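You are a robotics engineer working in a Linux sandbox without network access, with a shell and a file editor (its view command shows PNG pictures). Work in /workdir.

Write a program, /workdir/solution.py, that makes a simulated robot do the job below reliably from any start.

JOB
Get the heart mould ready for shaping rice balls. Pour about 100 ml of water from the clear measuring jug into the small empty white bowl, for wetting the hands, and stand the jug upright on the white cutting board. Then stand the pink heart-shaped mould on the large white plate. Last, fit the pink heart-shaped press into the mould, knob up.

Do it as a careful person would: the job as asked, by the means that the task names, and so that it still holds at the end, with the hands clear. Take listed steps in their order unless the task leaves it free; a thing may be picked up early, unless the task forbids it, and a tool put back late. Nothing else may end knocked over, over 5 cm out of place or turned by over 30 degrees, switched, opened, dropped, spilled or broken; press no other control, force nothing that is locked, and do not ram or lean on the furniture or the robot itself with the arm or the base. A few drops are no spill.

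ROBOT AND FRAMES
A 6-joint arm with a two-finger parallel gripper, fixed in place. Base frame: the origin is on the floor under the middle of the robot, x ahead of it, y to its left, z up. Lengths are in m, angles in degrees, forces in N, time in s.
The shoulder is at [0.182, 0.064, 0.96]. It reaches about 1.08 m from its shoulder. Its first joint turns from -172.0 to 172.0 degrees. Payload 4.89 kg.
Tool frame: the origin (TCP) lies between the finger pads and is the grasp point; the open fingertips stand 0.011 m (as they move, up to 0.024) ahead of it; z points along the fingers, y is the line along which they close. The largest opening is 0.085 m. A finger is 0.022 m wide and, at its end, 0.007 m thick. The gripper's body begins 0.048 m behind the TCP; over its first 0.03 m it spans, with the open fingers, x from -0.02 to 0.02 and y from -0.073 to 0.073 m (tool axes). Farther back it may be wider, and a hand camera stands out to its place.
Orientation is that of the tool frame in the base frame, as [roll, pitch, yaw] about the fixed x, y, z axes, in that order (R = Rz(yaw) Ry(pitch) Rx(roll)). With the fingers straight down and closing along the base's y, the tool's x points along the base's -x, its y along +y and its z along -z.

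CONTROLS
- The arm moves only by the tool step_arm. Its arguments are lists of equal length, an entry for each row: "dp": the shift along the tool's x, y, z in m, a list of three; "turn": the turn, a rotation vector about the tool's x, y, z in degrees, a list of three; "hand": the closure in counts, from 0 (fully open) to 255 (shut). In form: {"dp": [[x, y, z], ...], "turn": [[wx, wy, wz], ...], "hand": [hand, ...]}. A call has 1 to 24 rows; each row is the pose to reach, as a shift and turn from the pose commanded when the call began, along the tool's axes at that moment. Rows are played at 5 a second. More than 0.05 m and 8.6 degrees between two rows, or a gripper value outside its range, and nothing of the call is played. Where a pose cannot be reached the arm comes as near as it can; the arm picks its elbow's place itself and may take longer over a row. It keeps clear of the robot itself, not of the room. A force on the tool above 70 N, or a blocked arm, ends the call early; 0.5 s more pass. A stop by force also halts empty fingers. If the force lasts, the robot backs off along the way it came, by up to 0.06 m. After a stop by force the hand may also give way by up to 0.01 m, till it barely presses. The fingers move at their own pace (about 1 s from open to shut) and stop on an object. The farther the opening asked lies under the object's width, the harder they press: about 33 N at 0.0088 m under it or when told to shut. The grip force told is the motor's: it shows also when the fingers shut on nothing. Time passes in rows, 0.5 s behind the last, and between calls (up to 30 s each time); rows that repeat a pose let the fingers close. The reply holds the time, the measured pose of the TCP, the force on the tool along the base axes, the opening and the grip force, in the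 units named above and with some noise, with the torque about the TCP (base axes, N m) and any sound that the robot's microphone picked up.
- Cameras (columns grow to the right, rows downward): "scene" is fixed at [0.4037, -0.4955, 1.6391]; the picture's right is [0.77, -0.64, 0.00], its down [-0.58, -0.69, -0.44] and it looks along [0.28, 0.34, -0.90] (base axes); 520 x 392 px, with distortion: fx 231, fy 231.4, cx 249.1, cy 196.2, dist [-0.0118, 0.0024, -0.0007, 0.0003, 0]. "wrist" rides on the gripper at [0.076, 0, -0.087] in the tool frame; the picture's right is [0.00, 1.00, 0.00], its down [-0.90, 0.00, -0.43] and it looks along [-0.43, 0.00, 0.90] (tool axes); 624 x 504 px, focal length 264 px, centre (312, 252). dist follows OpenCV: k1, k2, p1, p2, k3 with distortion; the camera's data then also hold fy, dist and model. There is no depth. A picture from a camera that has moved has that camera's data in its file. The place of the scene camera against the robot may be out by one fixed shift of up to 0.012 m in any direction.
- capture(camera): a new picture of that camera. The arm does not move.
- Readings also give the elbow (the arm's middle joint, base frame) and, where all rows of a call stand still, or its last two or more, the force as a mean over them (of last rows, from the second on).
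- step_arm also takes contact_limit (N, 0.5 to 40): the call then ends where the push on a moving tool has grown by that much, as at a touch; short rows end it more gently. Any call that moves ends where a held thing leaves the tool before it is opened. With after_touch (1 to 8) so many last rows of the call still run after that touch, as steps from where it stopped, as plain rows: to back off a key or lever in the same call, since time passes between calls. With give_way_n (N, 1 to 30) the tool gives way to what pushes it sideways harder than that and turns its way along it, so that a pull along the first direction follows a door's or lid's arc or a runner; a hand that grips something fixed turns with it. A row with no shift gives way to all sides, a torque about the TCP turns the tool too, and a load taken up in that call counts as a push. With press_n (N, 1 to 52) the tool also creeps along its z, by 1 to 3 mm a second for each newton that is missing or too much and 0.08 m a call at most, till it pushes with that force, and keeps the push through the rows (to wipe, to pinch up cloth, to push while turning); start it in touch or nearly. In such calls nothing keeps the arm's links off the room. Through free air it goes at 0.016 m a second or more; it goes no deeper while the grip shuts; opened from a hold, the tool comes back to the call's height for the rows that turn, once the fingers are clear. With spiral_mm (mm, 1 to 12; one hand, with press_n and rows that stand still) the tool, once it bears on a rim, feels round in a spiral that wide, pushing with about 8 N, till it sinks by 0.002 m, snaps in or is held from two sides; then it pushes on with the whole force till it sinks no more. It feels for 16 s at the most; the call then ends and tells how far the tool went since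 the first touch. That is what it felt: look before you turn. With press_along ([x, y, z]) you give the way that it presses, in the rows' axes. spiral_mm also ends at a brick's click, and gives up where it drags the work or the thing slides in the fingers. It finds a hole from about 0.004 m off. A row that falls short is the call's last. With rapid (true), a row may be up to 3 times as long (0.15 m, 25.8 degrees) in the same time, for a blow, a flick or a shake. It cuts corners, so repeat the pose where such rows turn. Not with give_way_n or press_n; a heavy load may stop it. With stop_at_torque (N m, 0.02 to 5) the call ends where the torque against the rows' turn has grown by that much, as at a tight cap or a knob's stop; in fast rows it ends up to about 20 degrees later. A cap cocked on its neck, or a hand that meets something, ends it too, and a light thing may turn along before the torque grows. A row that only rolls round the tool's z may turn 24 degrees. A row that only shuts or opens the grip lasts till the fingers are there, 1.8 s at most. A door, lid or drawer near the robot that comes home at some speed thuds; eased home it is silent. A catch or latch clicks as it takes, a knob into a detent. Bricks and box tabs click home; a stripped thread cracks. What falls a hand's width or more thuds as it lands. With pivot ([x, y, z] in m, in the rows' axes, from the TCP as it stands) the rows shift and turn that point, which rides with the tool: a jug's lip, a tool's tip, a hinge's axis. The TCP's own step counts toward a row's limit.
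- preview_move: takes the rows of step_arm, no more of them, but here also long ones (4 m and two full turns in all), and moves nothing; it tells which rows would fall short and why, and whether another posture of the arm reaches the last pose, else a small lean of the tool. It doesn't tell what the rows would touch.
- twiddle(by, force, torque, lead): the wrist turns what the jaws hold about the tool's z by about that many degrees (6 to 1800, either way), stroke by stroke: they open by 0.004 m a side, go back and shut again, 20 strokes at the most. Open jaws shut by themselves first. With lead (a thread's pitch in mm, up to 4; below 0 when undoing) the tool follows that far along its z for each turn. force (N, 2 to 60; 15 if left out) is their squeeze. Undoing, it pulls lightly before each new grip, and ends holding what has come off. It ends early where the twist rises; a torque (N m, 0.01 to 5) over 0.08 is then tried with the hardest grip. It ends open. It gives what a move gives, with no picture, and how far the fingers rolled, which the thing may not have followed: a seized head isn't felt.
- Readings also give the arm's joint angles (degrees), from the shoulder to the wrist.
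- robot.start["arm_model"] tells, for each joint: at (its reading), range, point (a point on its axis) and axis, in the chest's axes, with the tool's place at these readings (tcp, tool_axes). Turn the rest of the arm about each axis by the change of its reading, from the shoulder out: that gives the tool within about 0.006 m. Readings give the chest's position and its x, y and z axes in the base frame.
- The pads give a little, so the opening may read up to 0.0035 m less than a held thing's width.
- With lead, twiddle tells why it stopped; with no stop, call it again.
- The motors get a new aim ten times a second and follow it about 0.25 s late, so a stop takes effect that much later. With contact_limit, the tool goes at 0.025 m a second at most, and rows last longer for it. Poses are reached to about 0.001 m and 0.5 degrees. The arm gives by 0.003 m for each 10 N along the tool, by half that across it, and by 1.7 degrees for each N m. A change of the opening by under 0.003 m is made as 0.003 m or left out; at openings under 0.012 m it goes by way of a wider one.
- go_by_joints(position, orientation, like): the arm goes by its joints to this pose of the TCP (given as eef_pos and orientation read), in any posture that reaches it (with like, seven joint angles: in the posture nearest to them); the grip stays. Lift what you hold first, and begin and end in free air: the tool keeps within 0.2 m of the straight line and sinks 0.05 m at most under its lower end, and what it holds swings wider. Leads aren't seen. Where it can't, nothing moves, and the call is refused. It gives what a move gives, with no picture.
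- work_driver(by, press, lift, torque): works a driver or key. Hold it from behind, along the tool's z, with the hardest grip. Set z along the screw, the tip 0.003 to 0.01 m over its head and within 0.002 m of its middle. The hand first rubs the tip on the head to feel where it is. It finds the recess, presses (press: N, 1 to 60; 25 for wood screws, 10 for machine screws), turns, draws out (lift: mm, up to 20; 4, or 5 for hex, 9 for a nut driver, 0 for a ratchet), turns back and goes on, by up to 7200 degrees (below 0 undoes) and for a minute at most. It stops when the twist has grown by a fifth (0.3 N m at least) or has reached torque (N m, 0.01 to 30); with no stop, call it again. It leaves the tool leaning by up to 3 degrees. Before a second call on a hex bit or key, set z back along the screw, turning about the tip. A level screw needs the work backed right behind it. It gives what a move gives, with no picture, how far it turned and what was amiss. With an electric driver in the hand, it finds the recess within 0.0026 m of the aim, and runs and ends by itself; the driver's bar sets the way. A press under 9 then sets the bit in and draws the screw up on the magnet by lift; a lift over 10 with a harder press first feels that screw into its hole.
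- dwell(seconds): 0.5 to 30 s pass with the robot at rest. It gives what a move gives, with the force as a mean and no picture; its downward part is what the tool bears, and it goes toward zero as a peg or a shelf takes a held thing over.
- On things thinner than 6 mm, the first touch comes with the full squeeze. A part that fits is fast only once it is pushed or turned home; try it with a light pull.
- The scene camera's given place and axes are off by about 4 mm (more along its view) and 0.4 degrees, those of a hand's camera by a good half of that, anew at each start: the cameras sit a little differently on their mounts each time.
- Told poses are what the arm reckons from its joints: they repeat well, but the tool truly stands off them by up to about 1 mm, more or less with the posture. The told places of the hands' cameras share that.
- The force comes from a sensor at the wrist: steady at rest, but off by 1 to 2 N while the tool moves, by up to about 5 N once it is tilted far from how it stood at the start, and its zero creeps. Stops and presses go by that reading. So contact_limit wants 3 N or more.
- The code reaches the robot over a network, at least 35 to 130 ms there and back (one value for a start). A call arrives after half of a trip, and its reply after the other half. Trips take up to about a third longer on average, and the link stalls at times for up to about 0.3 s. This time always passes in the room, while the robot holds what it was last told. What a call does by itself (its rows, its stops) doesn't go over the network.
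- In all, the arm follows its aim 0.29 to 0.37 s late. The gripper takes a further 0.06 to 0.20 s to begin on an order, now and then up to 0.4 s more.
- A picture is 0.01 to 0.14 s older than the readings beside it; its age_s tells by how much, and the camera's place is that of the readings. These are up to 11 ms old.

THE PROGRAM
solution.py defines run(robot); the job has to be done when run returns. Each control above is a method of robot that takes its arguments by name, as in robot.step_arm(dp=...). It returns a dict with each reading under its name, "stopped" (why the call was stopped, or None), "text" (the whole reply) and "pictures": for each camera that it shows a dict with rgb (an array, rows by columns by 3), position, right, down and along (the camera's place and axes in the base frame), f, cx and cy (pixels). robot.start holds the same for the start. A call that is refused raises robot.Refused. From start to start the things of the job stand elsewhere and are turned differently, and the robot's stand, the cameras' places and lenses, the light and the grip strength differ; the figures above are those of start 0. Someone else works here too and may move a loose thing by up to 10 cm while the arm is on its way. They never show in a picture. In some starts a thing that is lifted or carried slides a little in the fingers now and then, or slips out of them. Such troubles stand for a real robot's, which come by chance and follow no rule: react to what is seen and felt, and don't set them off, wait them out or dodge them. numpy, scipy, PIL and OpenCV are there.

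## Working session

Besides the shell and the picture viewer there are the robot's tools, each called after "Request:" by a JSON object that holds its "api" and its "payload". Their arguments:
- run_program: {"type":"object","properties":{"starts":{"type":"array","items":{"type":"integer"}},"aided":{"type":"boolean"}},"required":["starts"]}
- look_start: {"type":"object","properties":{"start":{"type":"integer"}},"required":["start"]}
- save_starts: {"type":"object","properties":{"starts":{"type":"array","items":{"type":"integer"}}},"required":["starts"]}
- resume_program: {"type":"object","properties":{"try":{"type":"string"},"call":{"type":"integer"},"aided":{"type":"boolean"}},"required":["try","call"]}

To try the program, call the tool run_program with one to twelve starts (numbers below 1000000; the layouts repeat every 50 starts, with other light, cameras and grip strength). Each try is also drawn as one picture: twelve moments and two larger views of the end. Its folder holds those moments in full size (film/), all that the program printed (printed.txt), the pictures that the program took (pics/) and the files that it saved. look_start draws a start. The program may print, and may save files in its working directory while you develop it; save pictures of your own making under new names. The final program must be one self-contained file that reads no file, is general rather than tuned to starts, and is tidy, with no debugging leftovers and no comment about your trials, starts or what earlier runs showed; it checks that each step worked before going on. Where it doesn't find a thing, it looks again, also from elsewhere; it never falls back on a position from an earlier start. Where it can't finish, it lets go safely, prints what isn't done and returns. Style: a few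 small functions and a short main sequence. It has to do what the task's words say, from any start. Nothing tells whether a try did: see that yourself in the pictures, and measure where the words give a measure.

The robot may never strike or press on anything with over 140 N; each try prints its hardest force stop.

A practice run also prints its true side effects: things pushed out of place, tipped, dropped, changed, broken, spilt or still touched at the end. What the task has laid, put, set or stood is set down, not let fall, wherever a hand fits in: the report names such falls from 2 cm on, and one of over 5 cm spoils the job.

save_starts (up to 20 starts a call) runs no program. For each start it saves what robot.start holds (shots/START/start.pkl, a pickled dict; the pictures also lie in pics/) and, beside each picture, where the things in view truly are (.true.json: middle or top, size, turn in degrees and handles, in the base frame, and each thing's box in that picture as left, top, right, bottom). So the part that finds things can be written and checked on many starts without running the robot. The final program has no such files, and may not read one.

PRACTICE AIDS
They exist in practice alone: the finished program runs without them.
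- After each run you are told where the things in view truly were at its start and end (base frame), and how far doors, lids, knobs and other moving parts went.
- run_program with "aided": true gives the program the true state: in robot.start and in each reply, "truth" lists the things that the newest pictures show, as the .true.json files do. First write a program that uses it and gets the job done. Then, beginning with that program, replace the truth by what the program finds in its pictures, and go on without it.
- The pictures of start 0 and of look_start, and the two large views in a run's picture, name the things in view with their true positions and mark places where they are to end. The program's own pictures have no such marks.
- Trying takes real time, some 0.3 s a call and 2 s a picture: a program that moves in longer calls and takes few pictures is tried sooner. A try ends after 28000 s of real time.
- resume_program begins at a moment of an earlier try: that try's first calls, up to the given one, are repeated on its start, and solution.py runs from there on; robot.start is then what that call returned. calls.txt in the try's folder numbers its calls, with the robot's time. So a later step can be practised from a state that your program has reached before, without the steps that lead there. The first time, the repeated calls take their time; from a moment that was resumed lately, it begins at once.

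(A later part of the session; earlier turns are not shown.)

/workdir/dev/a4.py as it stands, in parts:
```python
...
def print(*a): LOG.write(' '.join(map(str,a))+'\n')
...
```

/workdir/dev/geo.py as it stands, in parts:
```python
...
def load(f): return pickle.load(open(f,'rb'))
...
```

```bash
cd /workdir; cat dev/geo.py dev/sh.py dev/kin.py dev/hist.py; ls runs/009_start4; cat shots/0/pics/000_wrist.true.json | head -80
```

```text
import numpy as np, cv2, pickle
def load(f): return pickle.load(open(f,'rb'))
def project(c,P):
    d=np.asarray(P,float)-c['position']
    z=d@c['along']; x=d@c['right']/z; y=d@c['down']/z
    if 'dist' in c and c['dist'] is not None:
        k1,k2,p1,p2,k3=c['dist']; r=x*x+y*y; g=1+k1*r+k2*r*r+k3*r**3
        x,y=x*g+2*p1*x*y+p2*(r+2*x*x), y*g+p1*(r+2*y*y)+2*p2*x*y
    return np.stack([c['cx']+c['f']*x,c['cy']+c.get('fy',c['f'])*y],-1)
def rect(c,o,u,v,ur,vr,res,grid=0.01,enh=True):
    us=np.arange(ur[0],ur[1],res); vs=np.arange(vr[1],vr[0],-res)
    P=np.asarray(o)+us[None,:,None]*np.asarray(u)+vs[:,None,None]*np.asarray(v)
    uv=project(c,P).astype(np.float32)-0.5
    im=cv2.remap(c['rgb'][:,:,::-1].copy(),uv[...,0],uv[...,1],cv2.INTER_CUBIC)
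    if enh:
        f=im.astype(np.float32); f=cv2.GaussianBlur(f,(0,0),1.5); im=np.clip((f-cv2.GaussianBlur(f,(0,0),15))*5+128+(f-160)*0.4,0,255).astype(np.uint8)
    if grid:
        for a in np.arange(np.ceil(ur[0]/grid)*grid,ur[1],grid):
            for b in np.arange(np.ceil(vr[0]/grid)*grid,vr[1],grid):
                z=abs(a)<1e-6 or abs(b)<1e-6
                cv2.circle(im,(int(round((a-ur[0])/res)),int(round((vr[1]-b)/res))),2 if z else 1,(0,0,255) if z else (255,0,0),-1)
    return im
import sys,pickle,cv2
sys.path.insert(0,'dev'); from mont import mont
out=sys.argv[1]; cols=int(sys.argv[2]); sc=float(sys.argv[3]); crop=[int(x) for x in sys.argv[4].split(',')]
mont([pickle.load(open(f,'rb'))['rgb'][crop[1]:crop[3],crop[0]:crop[2],::-1].copy() for f in sys.argv[5:]],cols,out,sc)
import numpy as np, pickle
from scipy.spatial.transform import Rotation as Rot
M=pickle.load(open('/workdir/shots/0/start.pkl','rb'))['arm_model']
I=[0,1,3,4,5,6]
AT=np.array(M['at'])[I]; RG=np.array(M['range'])[I]; PT=np.array(M['point'])[I]+[0,0,.96]; AX=np.array(M['axis'])[I]; AX/=np.linalg.norm(AX,axis=1)[:,None]
def rotv(v): return Rot.from_rotvec(np.asarray(v,float), degrees=True).as_matrix()
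def Rz(a): return rotv([0,0,a])
DOWN=np.diag([-1.,1,-1])
def fk(q):
    R=np.eye(3); t=np.zeros(3); ps=[]; ax=[]
    for a,p,d in zip(AX,PT,q-AT):
        ps.append(R@p+t); ax.append(R@a); Q=rotv(a*d); t=t+R@(p-Q@p); R=R@Q
    return R@(np.array(M['tcp'])+[0,0,.96])+t, R@np.array(M['tool_axes']).T, np.array(ps), np.array(ax)
def ik(q,p,R):
    q=q.copy()
    for i in range(30):
        pp,RR,ps,ax=fk(q); e=np.r_[p-pp,Rot.from_matrix(R@RR.T).as_rotvec()]
        if np.linalg.norm(e)<2e-4: return q,True
        J=np.c_[np.cross(ax,pp-ps),ax].T
        d=J.T@np.linalg.solve(J@J.T+1e-5*np.eye(6),e); d*=min(1,0.3/np.abs(d).max()); q+=np.degrees(d)
    return q,False
def go(q,p,R,n=10):
    p0,R0,_,_=fk(q); w=Rot.from_matrix(R0.T@R).as_rotvec(degrees=True)
    for k in range(1,n+1): q,ok=ik(q,p0+(p-p0)*k/n,R0@rotv(w*k/n))
    return q,ok
import sys,pickle,numpy as np
np.set_printoptions(suppress=True,precision=1,linewidth=200)
for d in sys.argv[1:]:
    H=pickle.load(open(d+'/hist.pkl','rb')); print('==',d)
    last={}; held=None
    for h in H:
        for n,t in h['truth'].items():
            if 'centre' not in t: continue
            c=np.array(t['centre']); loc=h['R'].T@(c-h['p'])
            ing=h['gf']>12 and h['gap']>0.005 and np.linalg.norm(loc)<0.1 and n!='small rice bowl' and 'plate' not in n and 'board' not in n
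            ang=None
            if 'handles' in t:
                v=h['R'].T@(np.array(t['handles'][0])-c); ang=round(np.degrees(np.arctan2(-v[2],-v[1]))-5.7,1)
            if n in last:
                c0,l0,i0,t0=last[n]
                if ing and i0 and np.linalg.norm(loc-l0)>0.0025: print(f"  slide {n.split()[-1]} t={h['t']} {l0*1e3}->{loc*1e3} tilt {t['tilt']} ang {ang} gap {h['gap']}")
                if not ing and np.linalg.norm(c-c0)>0.004: print(f"  {'LOST' if i0 and h['gf']>12 else 'moved'} {n.split()[-1]} t={h['t']} by {(c-c0)*1e3} dyaw {t['yaw']-t0['yaw']} tilt {t['tilt']} dist {np.linalg.norm(h['p']-c0):.3f} gap {h['gap']}")
            last[n]=c,loc,ing,t
calls.txt
d_00_survey.pkl
d_01_survey.pkl
d_02_survey.pkl
d_03_jug1.pkl
d_04_jug2.pkl
d_05_jug3.pkl
d_06_bowl0.pkl
d_07_over.pkl
d_08_tilt.pkl
d_09_bowl65.pkl
d_10_tilt.pkl
d_11_bowl68.pkl
d_12_board.pkl
d_13_jugset.pkl
d_14_mould1.pkl
d_15_mould2.pkl
d_16_mould2.pkl
d_17_mould3.pkl
d_18_mouldheld.pkl
d_19_plate.pkl
d_20_mouldset.pkl
d_21_press1.pkl
d_22_press2.pkl
d_23_press3.pkl
d_24_pressheld.pkl
d_25_pair.pkl
d_26_entry.pkl
d_27_final.pkl
film
film.png
hist.pkl
log.txt
pics
printed.txt
solution.py
{"time_s": 0.0, "things": [{"name": "measuring jug", "centre": [0.499, -0.417, 0.972], "size": [0.173, 0.12, 0.145], "yaw": -61.0, "tilt": 0, "foot_top_z": [0.9, 1.045], "handles": [[0.538, -0.487, 0.98]], "box": [140, 239, 241, 328]}, {"name": "small rice bowl", "centre": [0.465, -0.213, 0.93], "size": [0.118, 0.115, 0.061], "yaw": -102.0, "tilt": 0, "foot_top_z": [0.9, 0.961], "box": [278, 231, 345, 292]}, {"name": "board", "top": [0.815, 0.03, 0.911], "size": [0.35, 0.234], "yaw": -89.0}, {"name": "heart rice mould", "centre": [0.591, 0.057, 0.918], "size": [0.082, 0.075, 0.036], "yaw": -153.0, "tilt":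 0, "foot_top_z": [0.9, 0.936], "box": [417, 290, 460, 322]}, {"name": "serving plate", "top": [0.737, -0.406, 0.906], "size": [0.117, 0.117], "yaw": 159.0}, {"name": "heart rice press", "centre": [0.545, 0.167, 0.928], "size": [0.074, 0.066, 0.056], "yaw": -91.0, "tilt": 0, "foot_top_z": [0.9, 0.956], "box": [472, 271, 515, 305]}, {"name": "heart mould", "top": [0.591, 0.056, 0.9], "size": [0.033, 0.033], "yaw": -153.0}]}
```

```bash
cd /workdir; cat dev/mont.py; python3 dev/sh.py view/a.png 3 1 0,0,624,504 runs/009_start{4,10,13}/d_0[012]_survey.pkl
```

```text
import sys, cv2, numpy as np
def mont(ims, cols, out, scale=1):
    ims=[cv2.resize(i,None,fx=scale,fy=scale,interpolation=cv2.INTER_CUBIC) if scale!=1 else i for i in ims]
    h=max(i.shape[0] for i in ims); w=max(i.shape[1] for i in ims)
    rows=(len(ims)+cols-1)//cols
    M=np.zeros((rows*h,cols*w,3),np.uint8)
    for k,i in enumerate(ims):
        if i.ndim==2: i=cv2.cvtColor(i,cv2.COLOR_GRAY2BGR)
        M[k//cols*h:k//cols*h+i.shape[0],k%cols*w:k%cols*w+i.shape[1]]=i
    cv2.imwrite(out,M)
if __name__=='__main__':
    out=sys.argv[1]; cols=int(sys.argv[2]); sc=float(sys.argv[3])
    mont([cv2.imread(f) for f in sys.argv[4:]],cols,out,sc)
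```

View /workdir/view/a.png

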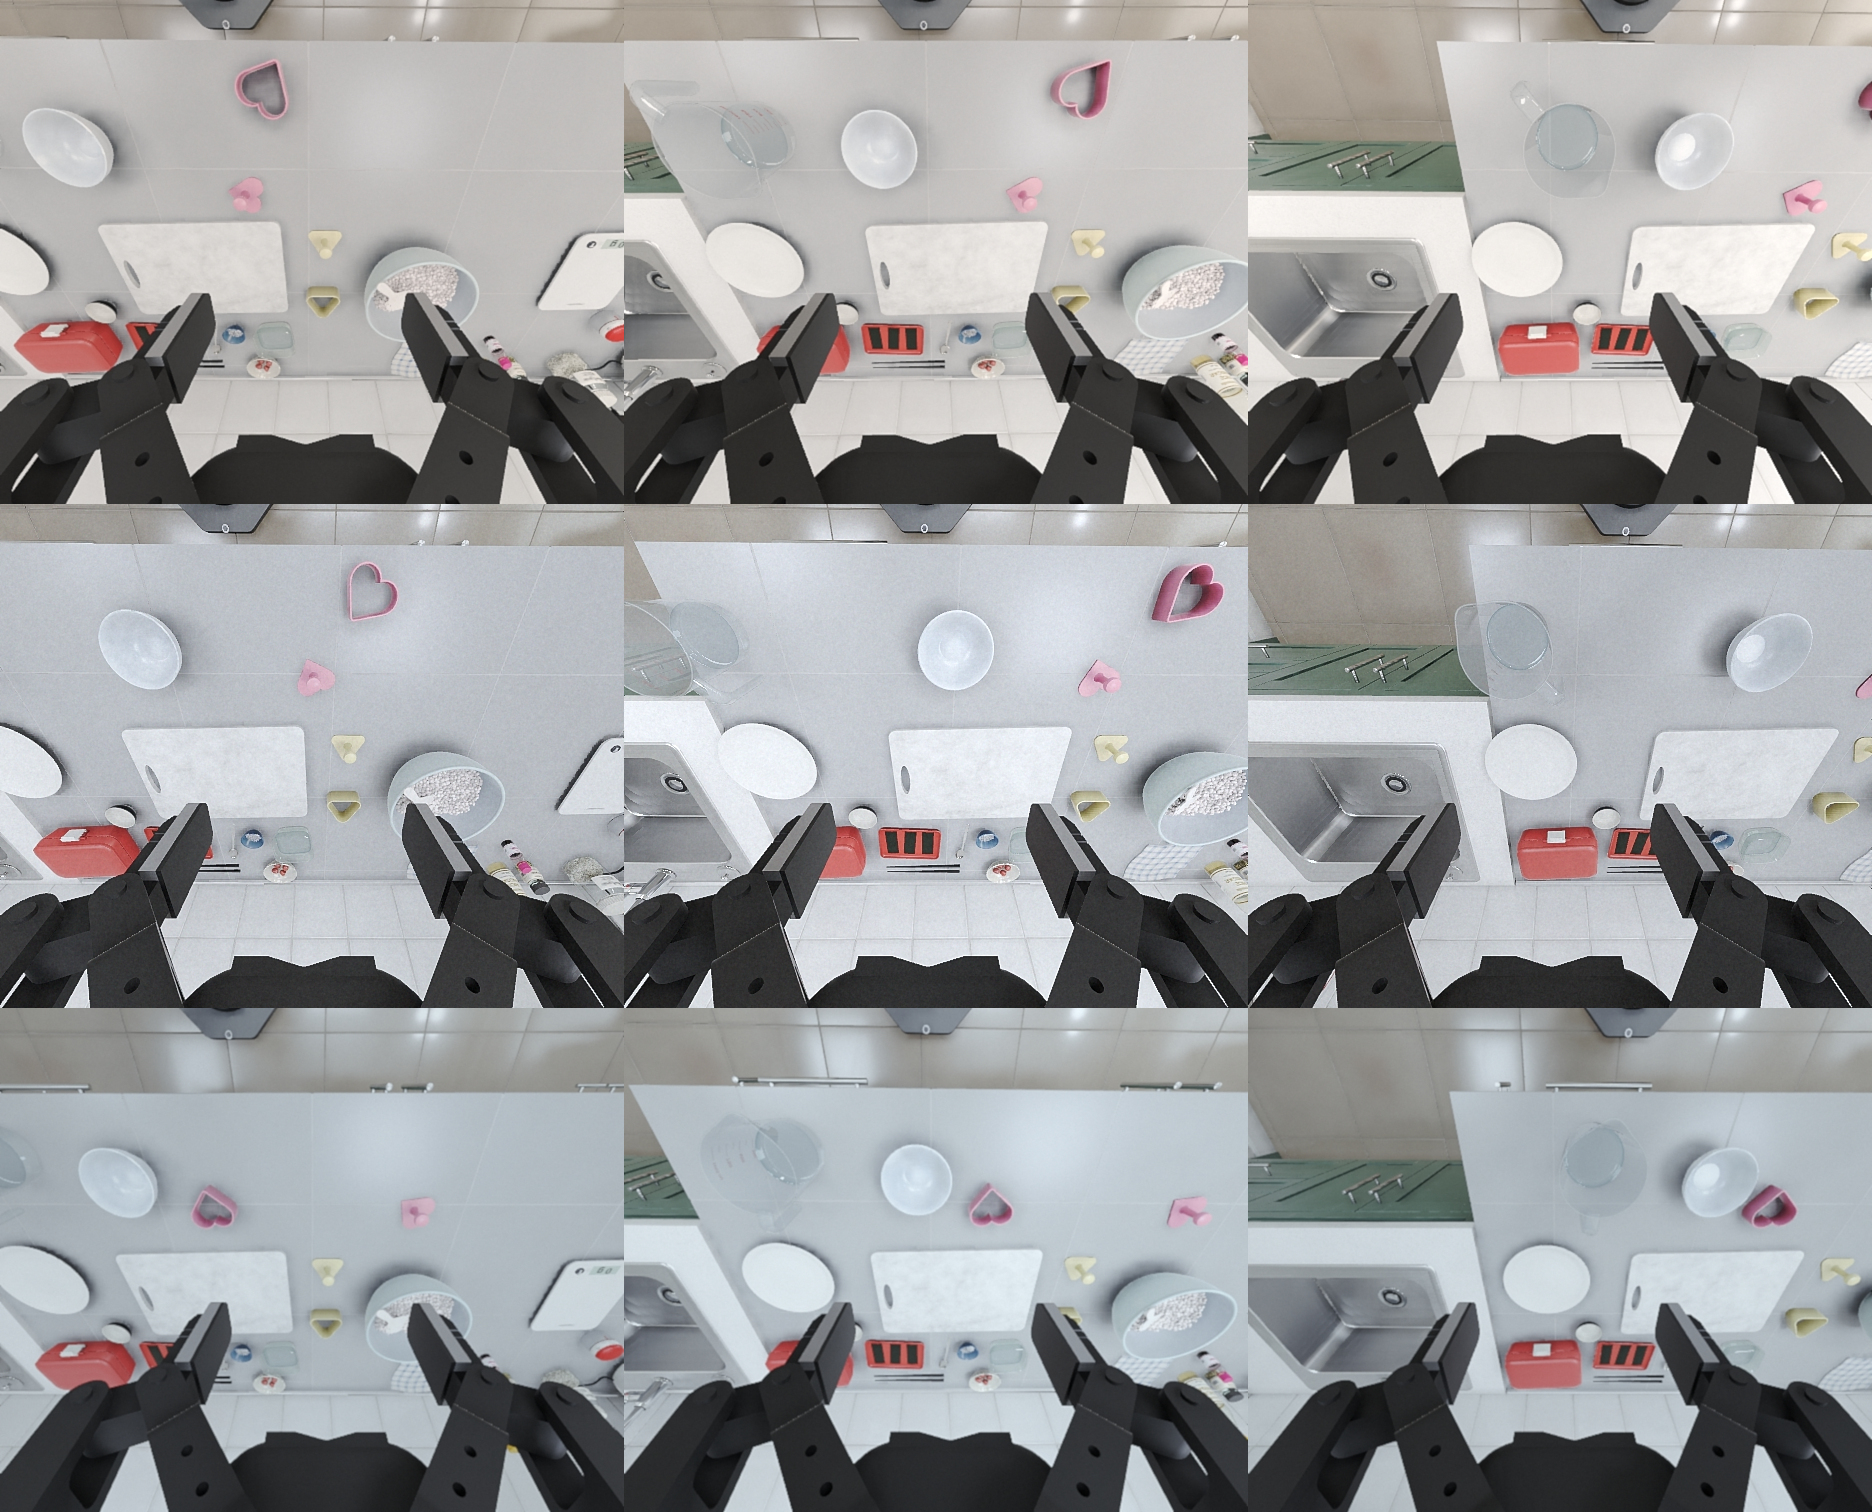

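```bash
cd /workdir; python3 dev/sh.py view/a.png 3 1 0,0,624,400 runs/009_start{4,10,13}/d_0[345]_jug?.pkl runs/007_start1/d_0[345]*.pkl; python3 dev/sh.py view/b.png 3 1 0,0,624,504 runs/009_start{4,10}/d_0[6789]_*.pkl runs/009_start{4,10}/d_1[12]*.pkl
```

```text
(no output)
```

View /workdir/view/a.png

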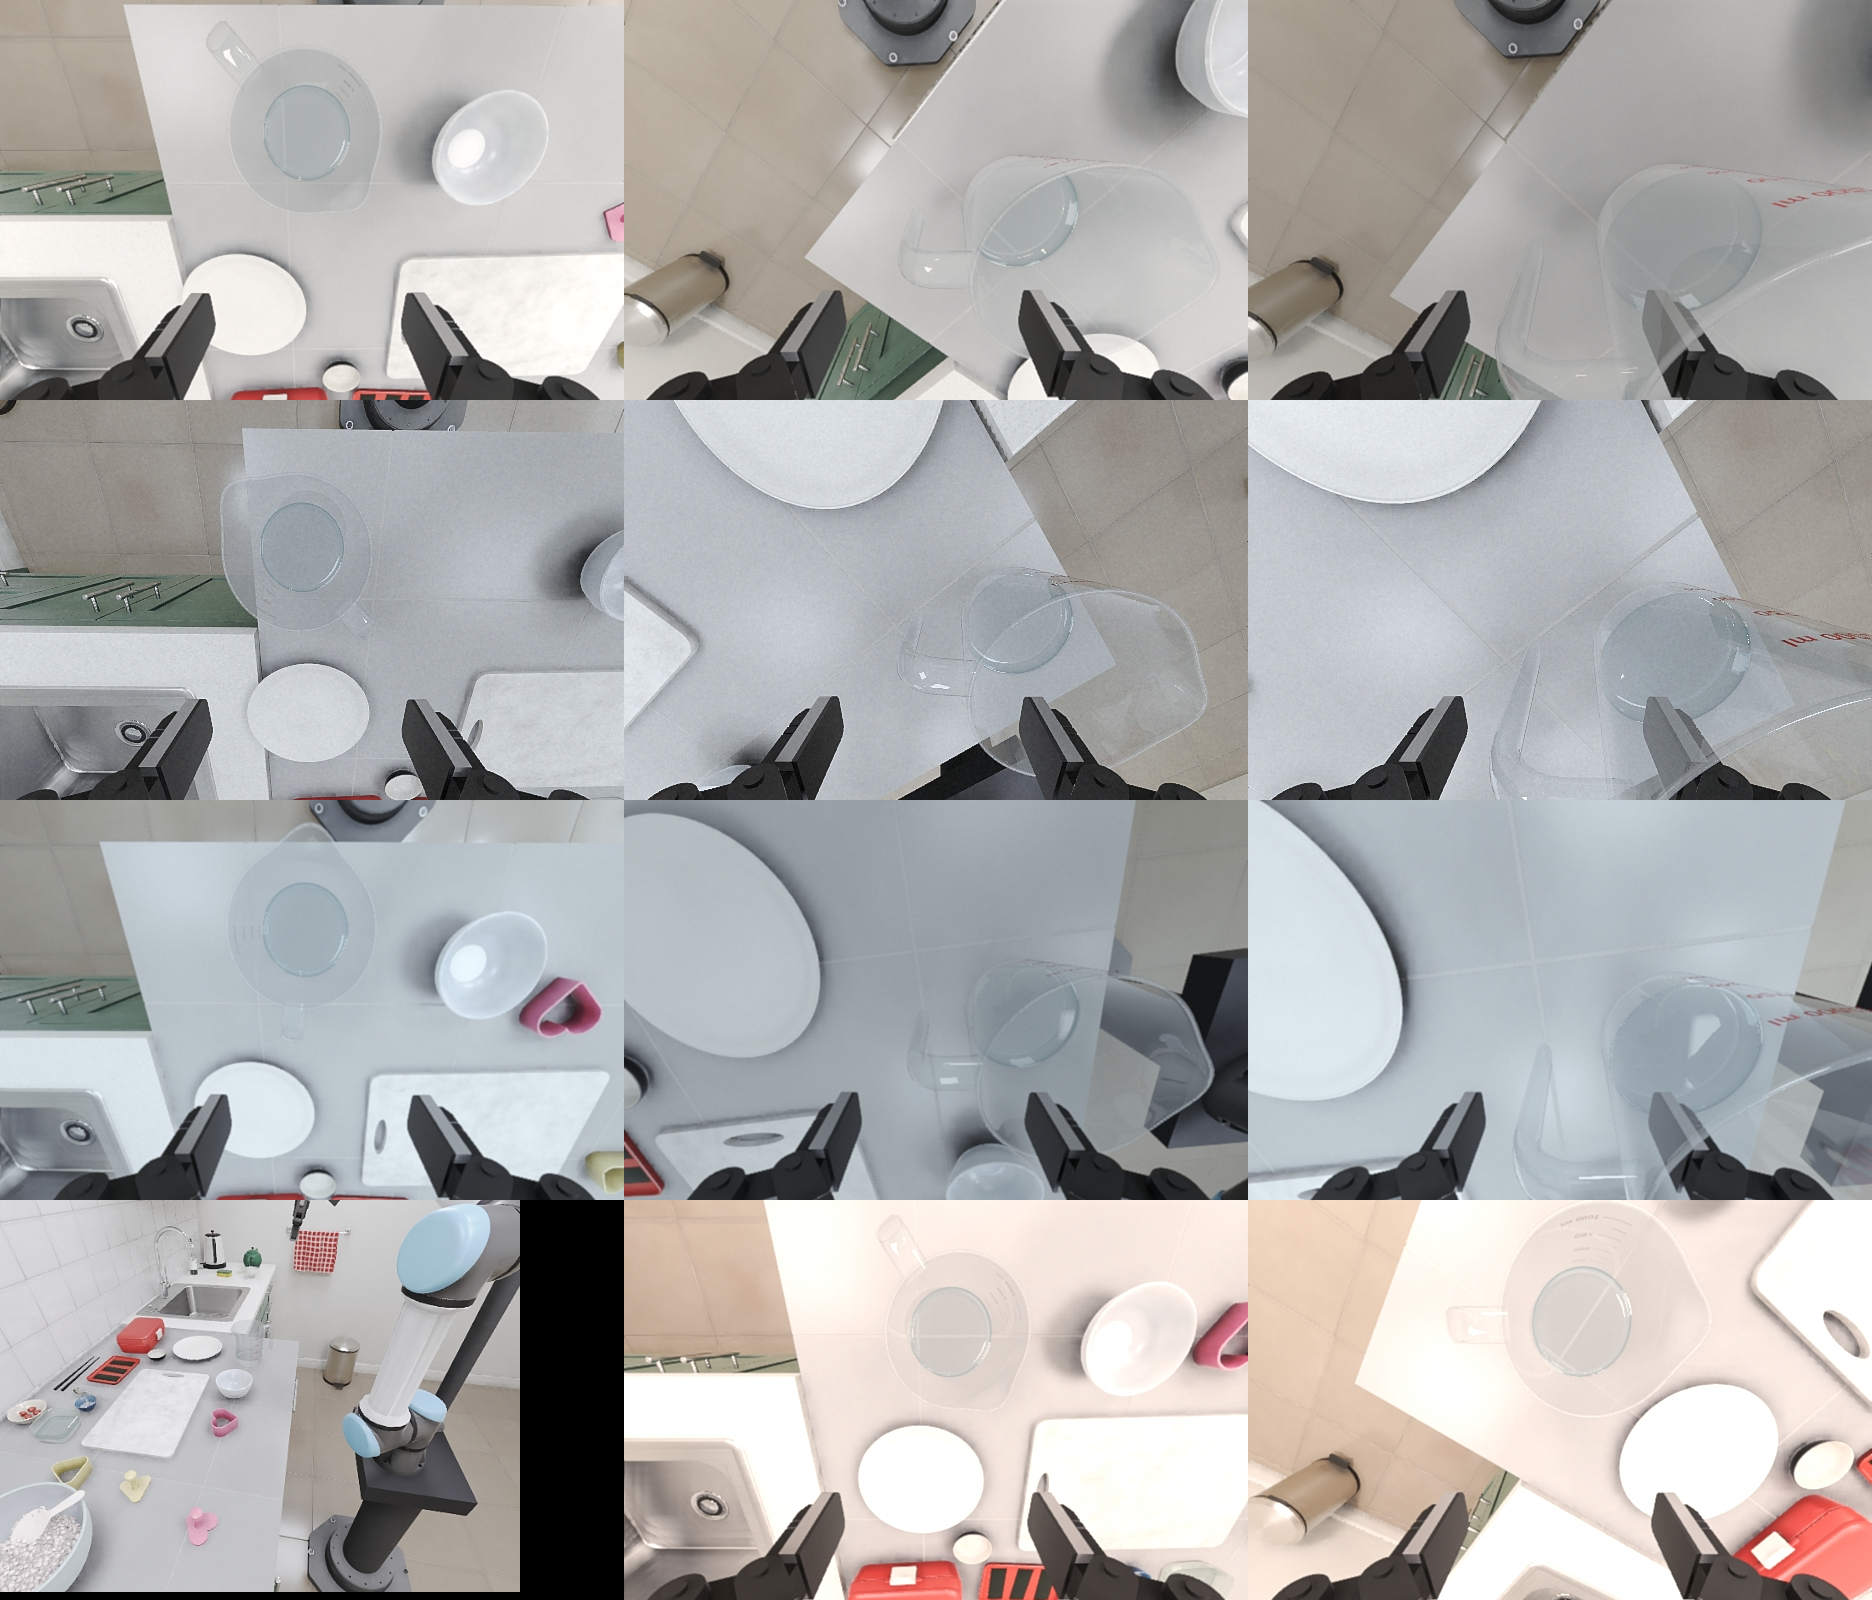

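View /workdir/view/b.png

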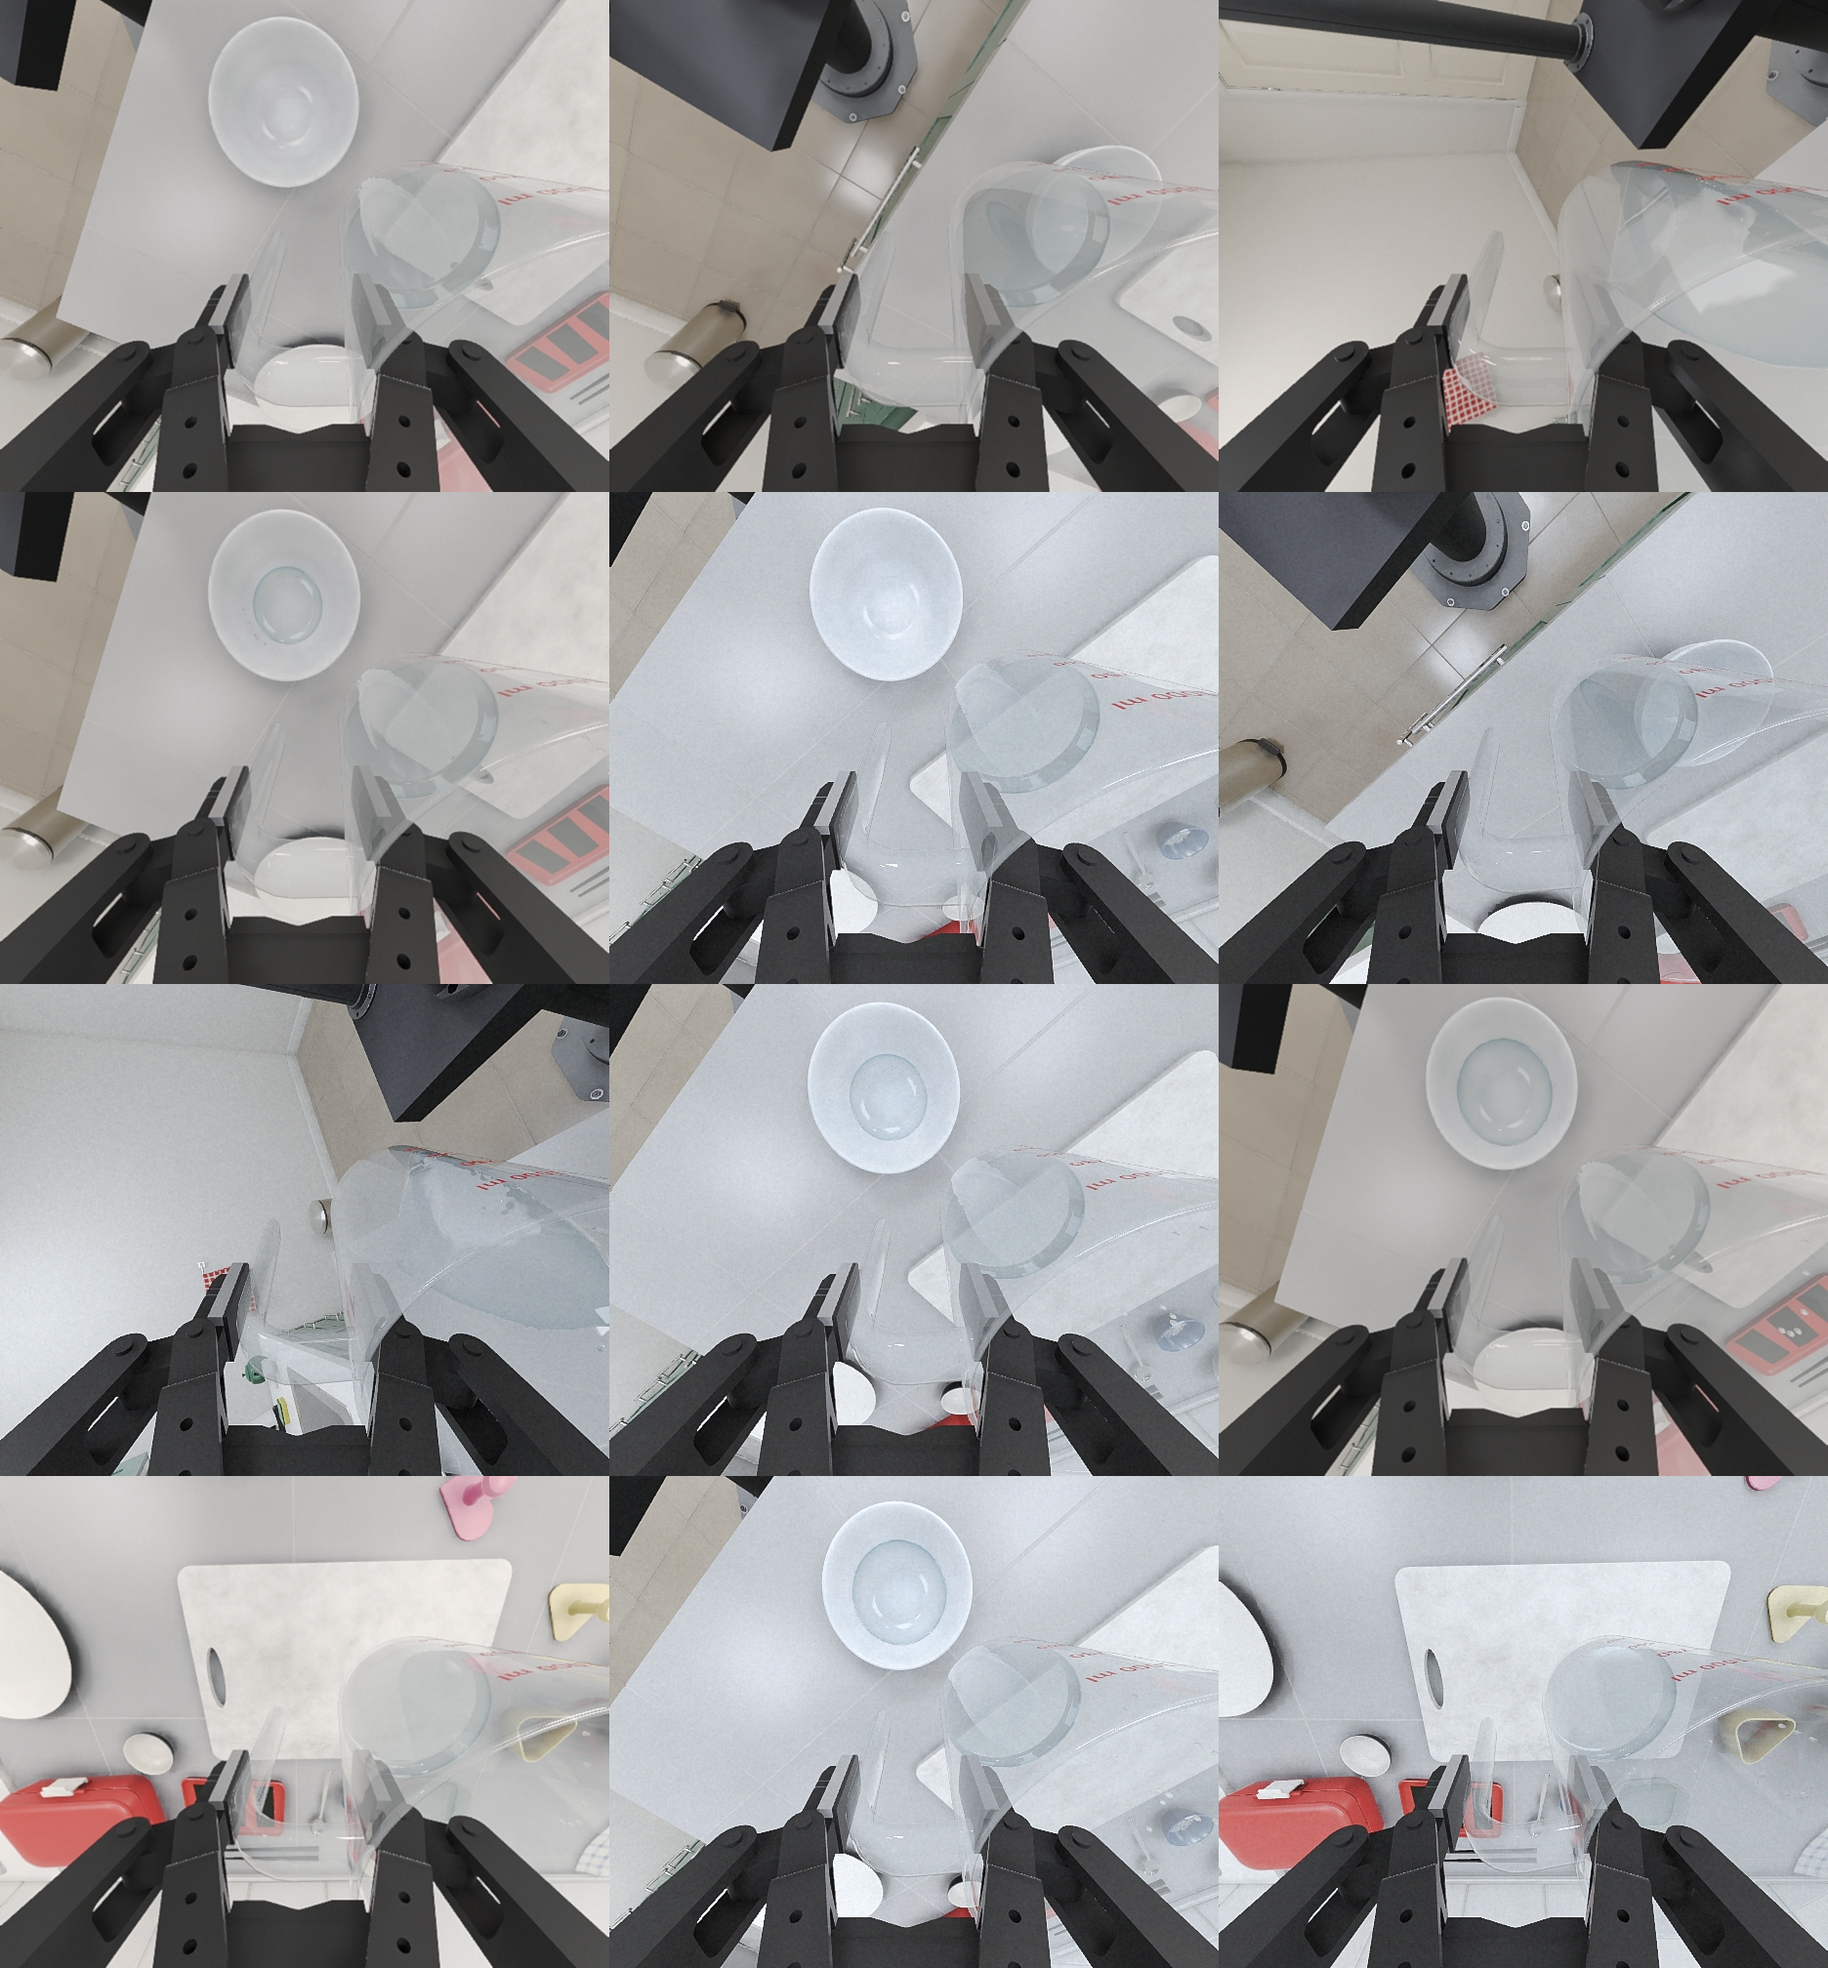

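```bash
cd /workdir; python3 - <<'E'
import pickle,numpy as np
from scipy.spatial.transform import Rotation as Rot
np.set_printoptions(precision=4,suppress=True,linewidth=200)
for s in range(30):
    d=pickle.load(open(f'shots/{s}/start.pkl','rb')); w=d['pictures']['wrist']
    R=Rot.from_euler('xyz',d['orientation'],degrees=True).as_matrix()
    print(s,w['rgb'].shape,round(w['f'],1),w['cx'],w['cy'],[k for k in w if k not in('rgb','f','cx','cy','position','right','down','along')],R.T@(w['position']-np.array(d['eef_pos'])),R.T@w['along'],d['eef_pos'],d['orientation'])
print(d.keys())
E
python3 dev/hist.py runs/009_start{4,6,8,9,10,11,13,14,18,24,55,57} | cut -c1-150
```

```text
0 (504, 624, 3) 264.2 312.0 252.0 ['age_s'] [ 0.0765 -0.0002 -0.0869] [-0.4298  0.0003  0.9029] [0.3234, -0.2147, 1.2843] [-180.0, 0.0, 179.9]
1 (504, 624, 3) 264.2 312.0 252.0 ['age_s'] [ 0.0752 -0.0006 -0.0868] [-0.43   -0.0002  0.9029] [0.3161, 0.2248, 1.289] [180.0, 0.1, -180.0]
2 (504, 624, 3) 264.2 312.0 252.0 ['age_s'] [ 0.0761 -0.0001 -0.0868] [-0.431   0.0016  0.9024] [0.3553, 0.1563, 1.2942] [-180.0, 0.0, 180.0]
3 (504, 624, 3) 264.2 312.0 252.0 ['age_s'] [ 0.0755  0.0006 -0.0866] [-0.4319 -0.0004  0.902 ] [0.3791, -0.0856, 1.2857] [-179.9, 0.1, -179.9]
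4 (504, 624, 3) 264.2 312.0 252.0 ['age_s'] [ 0.0749  0.0005 -0.0867] [-0.431  -0.0001  0.9024] [0.5594, -0.0295, 1.2032] [180.0, 0.1, 179.8]
5 (504, 624, 3) 264.2 312.0 252.0 ['age_s'] [ 0.0751 -0.0002 -0.0867] [-0.4305 -0.0002  0.9026] [0.4545, 0.1904, 1.2169] [180.0, 0.1, 180.0]
6 (504, 624, 3) 264.2 312.0 252.0 ['age_s'] [ 0.075   0.0008 -0.0869] [-0.4292  0.0002  0.9033] [0.3461, -0.1756, 1.2944] [-180.0, 0.0, 180.0]
7 (504, 624, 3) 264.2 312.0 252.0 ['age_s'] [ 0.0762 -0.0008 -0.0869] [-0.4297 -0.0005  0.903 ] [0.425, -0.1182, 1.2925] [-180.0, 0.1, -180.0]
8 (504, 624, 3) 264.2 312.0 252.0 ['age_s'] [ 0.076   0.0004 -0.0866] [-0.4316  0.0003  0.902 ] [0.4764, 0.1176, 1.2091] [179.9, 0.0, 179.9]
9 (504, 624, 3) 264.2 312.0 252.0 ['age_s'] [ 0.0762 -0.0006 -0.0871] [-0.431   0.0016  0.9023] [0.4614, -0.1107, 1.2376] [-179.9, 0.0, -180.0]
10 (504, 624, 3) 264.2 312.0 252.0 ['age_s'] [ 0.0751 -0.0008 -0.0871] [-0.4303  0.0025  0.9027] [0.4264, 0.207, 1.2031] [179.9, -0.1, 180.0]
11 (504, 624, 3) 264.2 312.0 252.0 ['age_s'] [ 0.0763 -0.     -0.0868] [-0.4304  0.0011  0.9027] [0.4797, -0.1179, 1.2757] [-180.0, 0.1, 180.0]
12 (504, 624, 3) 264.2 312.0 252.0 ['age_s'] [ 0.0751  0.0006 -0.0869] [-0.4296  0.0001  0.903 ] [0.4416, 0.1735, 1.2384] [179.9, 0.0, 180.0]
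13 (504, 624, 3) 264.2 312.0 252.0 ['age_s'] [ 0.0758  0.0007 -0.0868] [-0.4296 -0.0005  0.903 ] [0.5312, -0.0925, 1.2206] [-180.0, 0.0, -180.0]
14 (504, 624, 3) 264.2 312.0 252.0 ['age_s'] [ 0.0749  0.0004 -0.0868] [-0.4321 -0.0008  0.9018] [0.3802, 0.3351, 1.2341] [180.0, 0.0, 180.0]
15 (504, 624, 3) 264.2 312.0 252.0 ['age_s'] [ 0.0753 -0.0001 -0.0868] [-0.4301 -0.0014  0.9028] [0.4677, -0.2871, 1.2574] [180.0, 0.0, -180.0]
16 (504, 624, 3) 264.2 312.0 252.0 ['age_s'] [ 0.0761 -0.0006 -0.0867] [-0.4325 -0.0015  0.9016] [0.5388, 0.1357, 1.1933] [179.9, 0.0, -180.0]
17 (504, 624, 3) 264.2 312.0 252.0 ['age_s'] [ 0.0755 -0.0009 -0.087 ] [-0.4311  0.0014  0.9023] [0.3234, -0.2142, 1.294] [180.0, -0.1, 179.9]
18 (504, 624, 3) 264.2 312.0 252.0 ['age_s'] [ 0.0764  0.0004 -0.087 ] [-0.4309 -0.0009  0.9024] [0.5603, 0.0019, 1.1914] [179.9, 0.0, 180.0]
19 (504, 624, 3) 264.2 312.0 252.0 ['age_s'] [ 0.075   0.0001 -0.0869] [-0.43    0.0007  0.9028] [0.4587, -0.3225, 1.2126] [-180.0, 0.0, -180.0]
20 (504, 624, 3) 264.2 312.0 252.0 ['age_s'] [ 0.0765 -0.0005 -0.0869] [-0.4311  0.0006  0.9022] [0.4458, 0.2019, 1.2317] [179.9, 0.0, -180.0]
21 (504, 624, 3) 264.2 312.0 252.0 ['age_s'] [ 0.076   0.0005 -0.087 ] [-0.4292 -0.0006  0.9032] [0.4437, -0.2337, 1.258] [180.0, 0.0, 180.0]
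22 (504, 624, 3) 264.2 312.0 252.0 ['age_s'] [ 0.075  -0.0006 -0.0867] [-0.4312 -0.0023  0.9022] [0.3479, -0.3222, 1.2893] [-180.0, 0.0, 180.0]
23 (504, 624, 3) 264.2 312.0 252.0 ['age_s'] [ 0.0759  0.0004 -0.0869] [-0.4314  0.001   0.9022] [0.3236, 0.3684, 1.2315] [179.9, 0.0, 179.9]
24 (504, 624, 3) 264.2 312.0 252.0 ['age_s'] [ 0.0763 -0.0004 -0.0869] [-0.4305 -0.001   0.9026] [0.4919, -0.2696, 1.225] [-180.0, 0.0, 179.8]
25 (504, 624, 3) 264.2 312.0 252.0 ['age_s'] [ 0.0762 -0.0006 -0.0864] [-0.4313 -0.0001  0.9022] [0.3939, 0.3677, 1.1917] [180.0, 0.0, 180.0]
26 (504, 624, 3) 264.2 312.0 252.0 ['age_s'] [ 0.076  -0.0003 -0.0867] [-0.4306  0.0006  0.9026] [0.3989, 0.3054, 1.2065] [180.0, 0.1, 180.0]
27 (504, 624, 3) 264.2 312.0 252.0 ['age_s'] [ 0.0758  0.0003 -0.087 ] [-0.4279  0.0006  0.9038] [0.4543, -0.1333, 1.2749] [-180.0, 0.1, 179.9]
28 (504, 624, 3) 264.2 312.0 252.0 ['age_s'] [ 0.0755 -0.0008 -0.0869] [-0.4315  0.0004  0.9021] [0.3178, -0.2225, 1.2949] [-180.0, -0.1, 179.9]
29 (504, 624, 3) 264.2 312.0 252.0 ['age_s'] [ 0.0764  0.0004 -0.0867] [-0.4305 -0.0001  0.9026] [0.4739, 0.0169, 1.2328] [-180.0, 0.0, -180.0]
dict_keys(['stopped', 'text', 't', 'eef_pos', 'orientation', 'wrist_force', 'ft_torque', 'finger_gap', 'grasp_force', 'joint angles', 'elbow', 'chest position', 'chest axes', 'pictures', 'arm_model'])
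== runs/009_start4
  moved mould t=89.1 by [14. 59.  0.] dyaw -14.0 tilt 0 dist 0.048 gap 0.0853
  moved mould t=91.1 by [1. 8. 0.] dyaw 0.0 tilt 0 dist 0.046 gap 0.0853
  slide mould t=150.5 [-0.8 -0.5 87.8]->[-0.9 -1.1 43.6] tilt 0 ang None gap 0.0267
== runs/009_start6
  slide jug t=42.3 [-1.  61.1 31.7]->[ 0.2 60.8 36.6] tilt 65 ang -0.5 gap 0.0496
  slide jug t=78.3 [-0.5 61.1 37.2]->[-0.8 60.7 40.5] tilt 2 ang 0.4 gap 0.0487
  slide mould t=101.7 [2.9 9.8 6.5]->[7.1 9.1 6.8] tilt 3 ang None gap 0.0728
  slide mould t=153.6 [-1.7 -0.2 89.4]->[-1.3 -0.2 75.6] tilt 0 ang None gap 0.0263
  moved press t=155.3 by [ 7.  0. -7.] dyaw 1.0 tilt 20 dist 0.032 gap 0.0487
  moved press t=157.0 by [ 11.  -7. -18.] dyaw -2.0 tilt 49 dist 0.089 gap 0.0487
== runs/009_start8
  slide mould t=144.5 [-1.1  0.1 87.8]->[-1.9  0.2 43.8] tilt 0 ang None gap 0.0268
== runs/009_start9
  slide jug t=52.7 [-0.7 61.7 32.2]->[-0.3 61.5 38.4] tilt 51 ang -0.3 gap 0.0496
  moved mould t=85.4 by [48. 18.  0.] dyaw -2.0 tilt 0 dist 0.048 gap 0.0851
  moved mould t=86.9 by [40. 14.  0.] dyaw 1.0 tilt 0 dist 0.047 gap 0.0851
  slide mould t=103.4 [-1.9 -9.7  6.9]->[-6.9 -9.5  8. ] tilt 1 ang None gap 0.073
  LOST press t=128.4 by [  91. -128.  -77.] dyaw -143.0 tilt 24 dist 0.032 gap 0.0
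  moved press t=133.6 by [-5. -2. -9.] dyaw -2.0 tilt 0 dist 0.474 gap 0.0
== runs/009_start10
  slide jug t=26.7 [-6.5 60.7 31.4]->[ 1.5 60.9 33.3] tilt 3 ang -0.8 gap 0.0513
  slide jug t=37.9 [ 1.  61.7 33.7]->[-1. 61. 42.] tilt 2 ang 1.4 gap 0.0488
  slide jug t=80.8 [ 0.2 60.5 41.3]->[-1.6 58.7 50.5] tilt 5 ang 4.3 gap 0.0483
  moved jug t=87.3 by [ 0. -2. -4.] dyaw 0.0 tilt 0 dist 0.078 gap 0.0807
  slide mould t=104.1 [ 2.1 -9.5  6. ]->[ 6.8 -8.7  7.9] tilt 2 ang None gap 0.0729
  slide mould t=108.6 [ 6.8 -8.7  7.9]->[13.6 -8.9 10.2] tilt 8 ang None gap 0.0725
  moved mould t=117.5 by [ 0.  0. -4.] dyaw 0.0 tilt 1 dist 0.019 gap 0.0851
  slide mould t=159.9 [ 0.2  0.1 86.4]->[-0.   0.5 78.9] tilt 1 ang None gap 0.0269
  moved press t=161.7 by [  0.  -1. -36.] dyaw -3.0 tilt 1 dist 0.033 gap 0.0481
== runs/009_start11
  slide jug t=22.1 [-0.7 61.7 31.4]->[ 0.4 61.2 35.2] tilt 1 ang -1.1 gap 0.0501
  slide jug t=66.9 [ 0.5 61.6 37.4]->[-0.5 60.8 42.6] tilt 2 ang 1.1 gap 0.0488
  slide mould t=100.7 [ 2.7 -9.2  5.8]->[ 7.8 -9.7  6.4] tilt 1 ang None gap 0.0728
  LOST press t=132.1 by [ 85.  67. -95.] dyaw 262.0 tilt 103 dist 0.034 gap 0.0
== runs/009_start13
  slide mould t=148.2 [-0.3 -1.3 87.7]->[ 0.  -0.8 43.6] tilt 0 ang None gap 0.0269
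== runs/009_start14
  slide jug t=29.7 [-0.2 61.9 32.1]->[ 0.4 60.  42.3] tilt 2 ang 1.4 gap 0.0488
  slide jug t=82.2 [ 0.2 61.  42.3]->[ 1.2 59.4 51.2] tilt 3 ang 3.2 gap 0.0488
  moved jug t=85.4 by [-1. -3. -4.] dyaw 1.0 tilt 0 dist 0.080 gap 0.0804
  slide mould t=108.7 [2.6 9.1 5.6]->[9.3 9.6 8.2] tilt 1 ang None gap 0.0727
  moved press t=125.4 by [-97.  -5.   0.] dyaw 0.0 tilt 0 dist 0.064 gap 0.0653
  slide press t=142.8 [-0.2  0.8 33.6]->[ 0.  -2.  30.1] tilt 8 ang None gap 0.026
  slide mould t=151.0 [-0.5 -3.6 90.3]->[-0.2 -4.3 72.9] tilt 0 ang None gap 0.026
  moved press t=152.7 by [ -3.   0. -33.] dyaw 0.0 tilt 0 dist 0.030 gap 0.0488
== runs/009_start18
  slide jug t=34.0 [ 0.  61.9 33. ]->[-0.  60.3 41.5] tilt 52 ang 1.2 gap 0.0488
  slide mould t=104.3 [1.3 9.2 6.3]->[5.4 9.7 7.7] tilt 4 ang None gap 0.0728
  slide mould t=142.9 [-0.2  2.7 88.6]->[ 1.2  1.6 79.1] tilt 0 ang None gap 0.0264
  moved press t=144.6 by [  1.   0. -37.] dyaw 0.0 tilt 0 dist 0.032 gap 0.0488
== runs/009_start24
  slide mould t=145.8 [-0.2 -1.  88.3]->[-0.7 -1.  43.5] tilt 0 ang None gap 0.027
== runs/009_start55
  moved jug t=19.3 by [-2. -6.  0.] dyaw -1.0 tilt 2 dist 0.113 gap 0.0264
  moved mould t=83.4 by [ -8. -59.   0.] dyaw 8.0 tilt 0 dist 0.047 gap 0.0853
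  slide mould t=97.1 [-1.8 -8.9  5.8]->[-6.1 -9.3  1.9] tilt 16 ang None gap 0.0728
  moved jug t=103.8 by [ 24. -43.   0.] dyaw -62.0 tilt 0 dist 0.253 gap 0.0728
  moved mould t=109.4 by [ 1. -1. -6.] dyaw 1.0 tilt 0 dist 0.012 gap 0.0853
  moved jug t=114.6 by [-58.   3.   0.] dyaw 314.0 tilt 0 dist 0.287 gap 0.0853
  slide press t=134.5 [-0.3 -0.7 33.9]->[ 0.1 -3.5 31.7] tilt 9 ang None gap 0.026
== runs/009_start57
  slide jug t=77.3 [-0.2 61.2 32.5]->[ 0.2 60.8 36.6] tilt 0 ang -0.4 gap 0.0496
  slide press t=139.0 [ 0.2  0.1 33. ]->[ 0.1 -2.3 31. ] tilt 7 ang None gap 0.0264
  slide mould t=143.2 [-0.2 -3.3 91.2]->[-0.3 -3.2 75.7] tilt 0 ang None gap 0.0264
  moved press t=144.9 by [  0.   0. -35.] dyaw -1.0 tilt 0 dist 0.031 gap 0.0488
```

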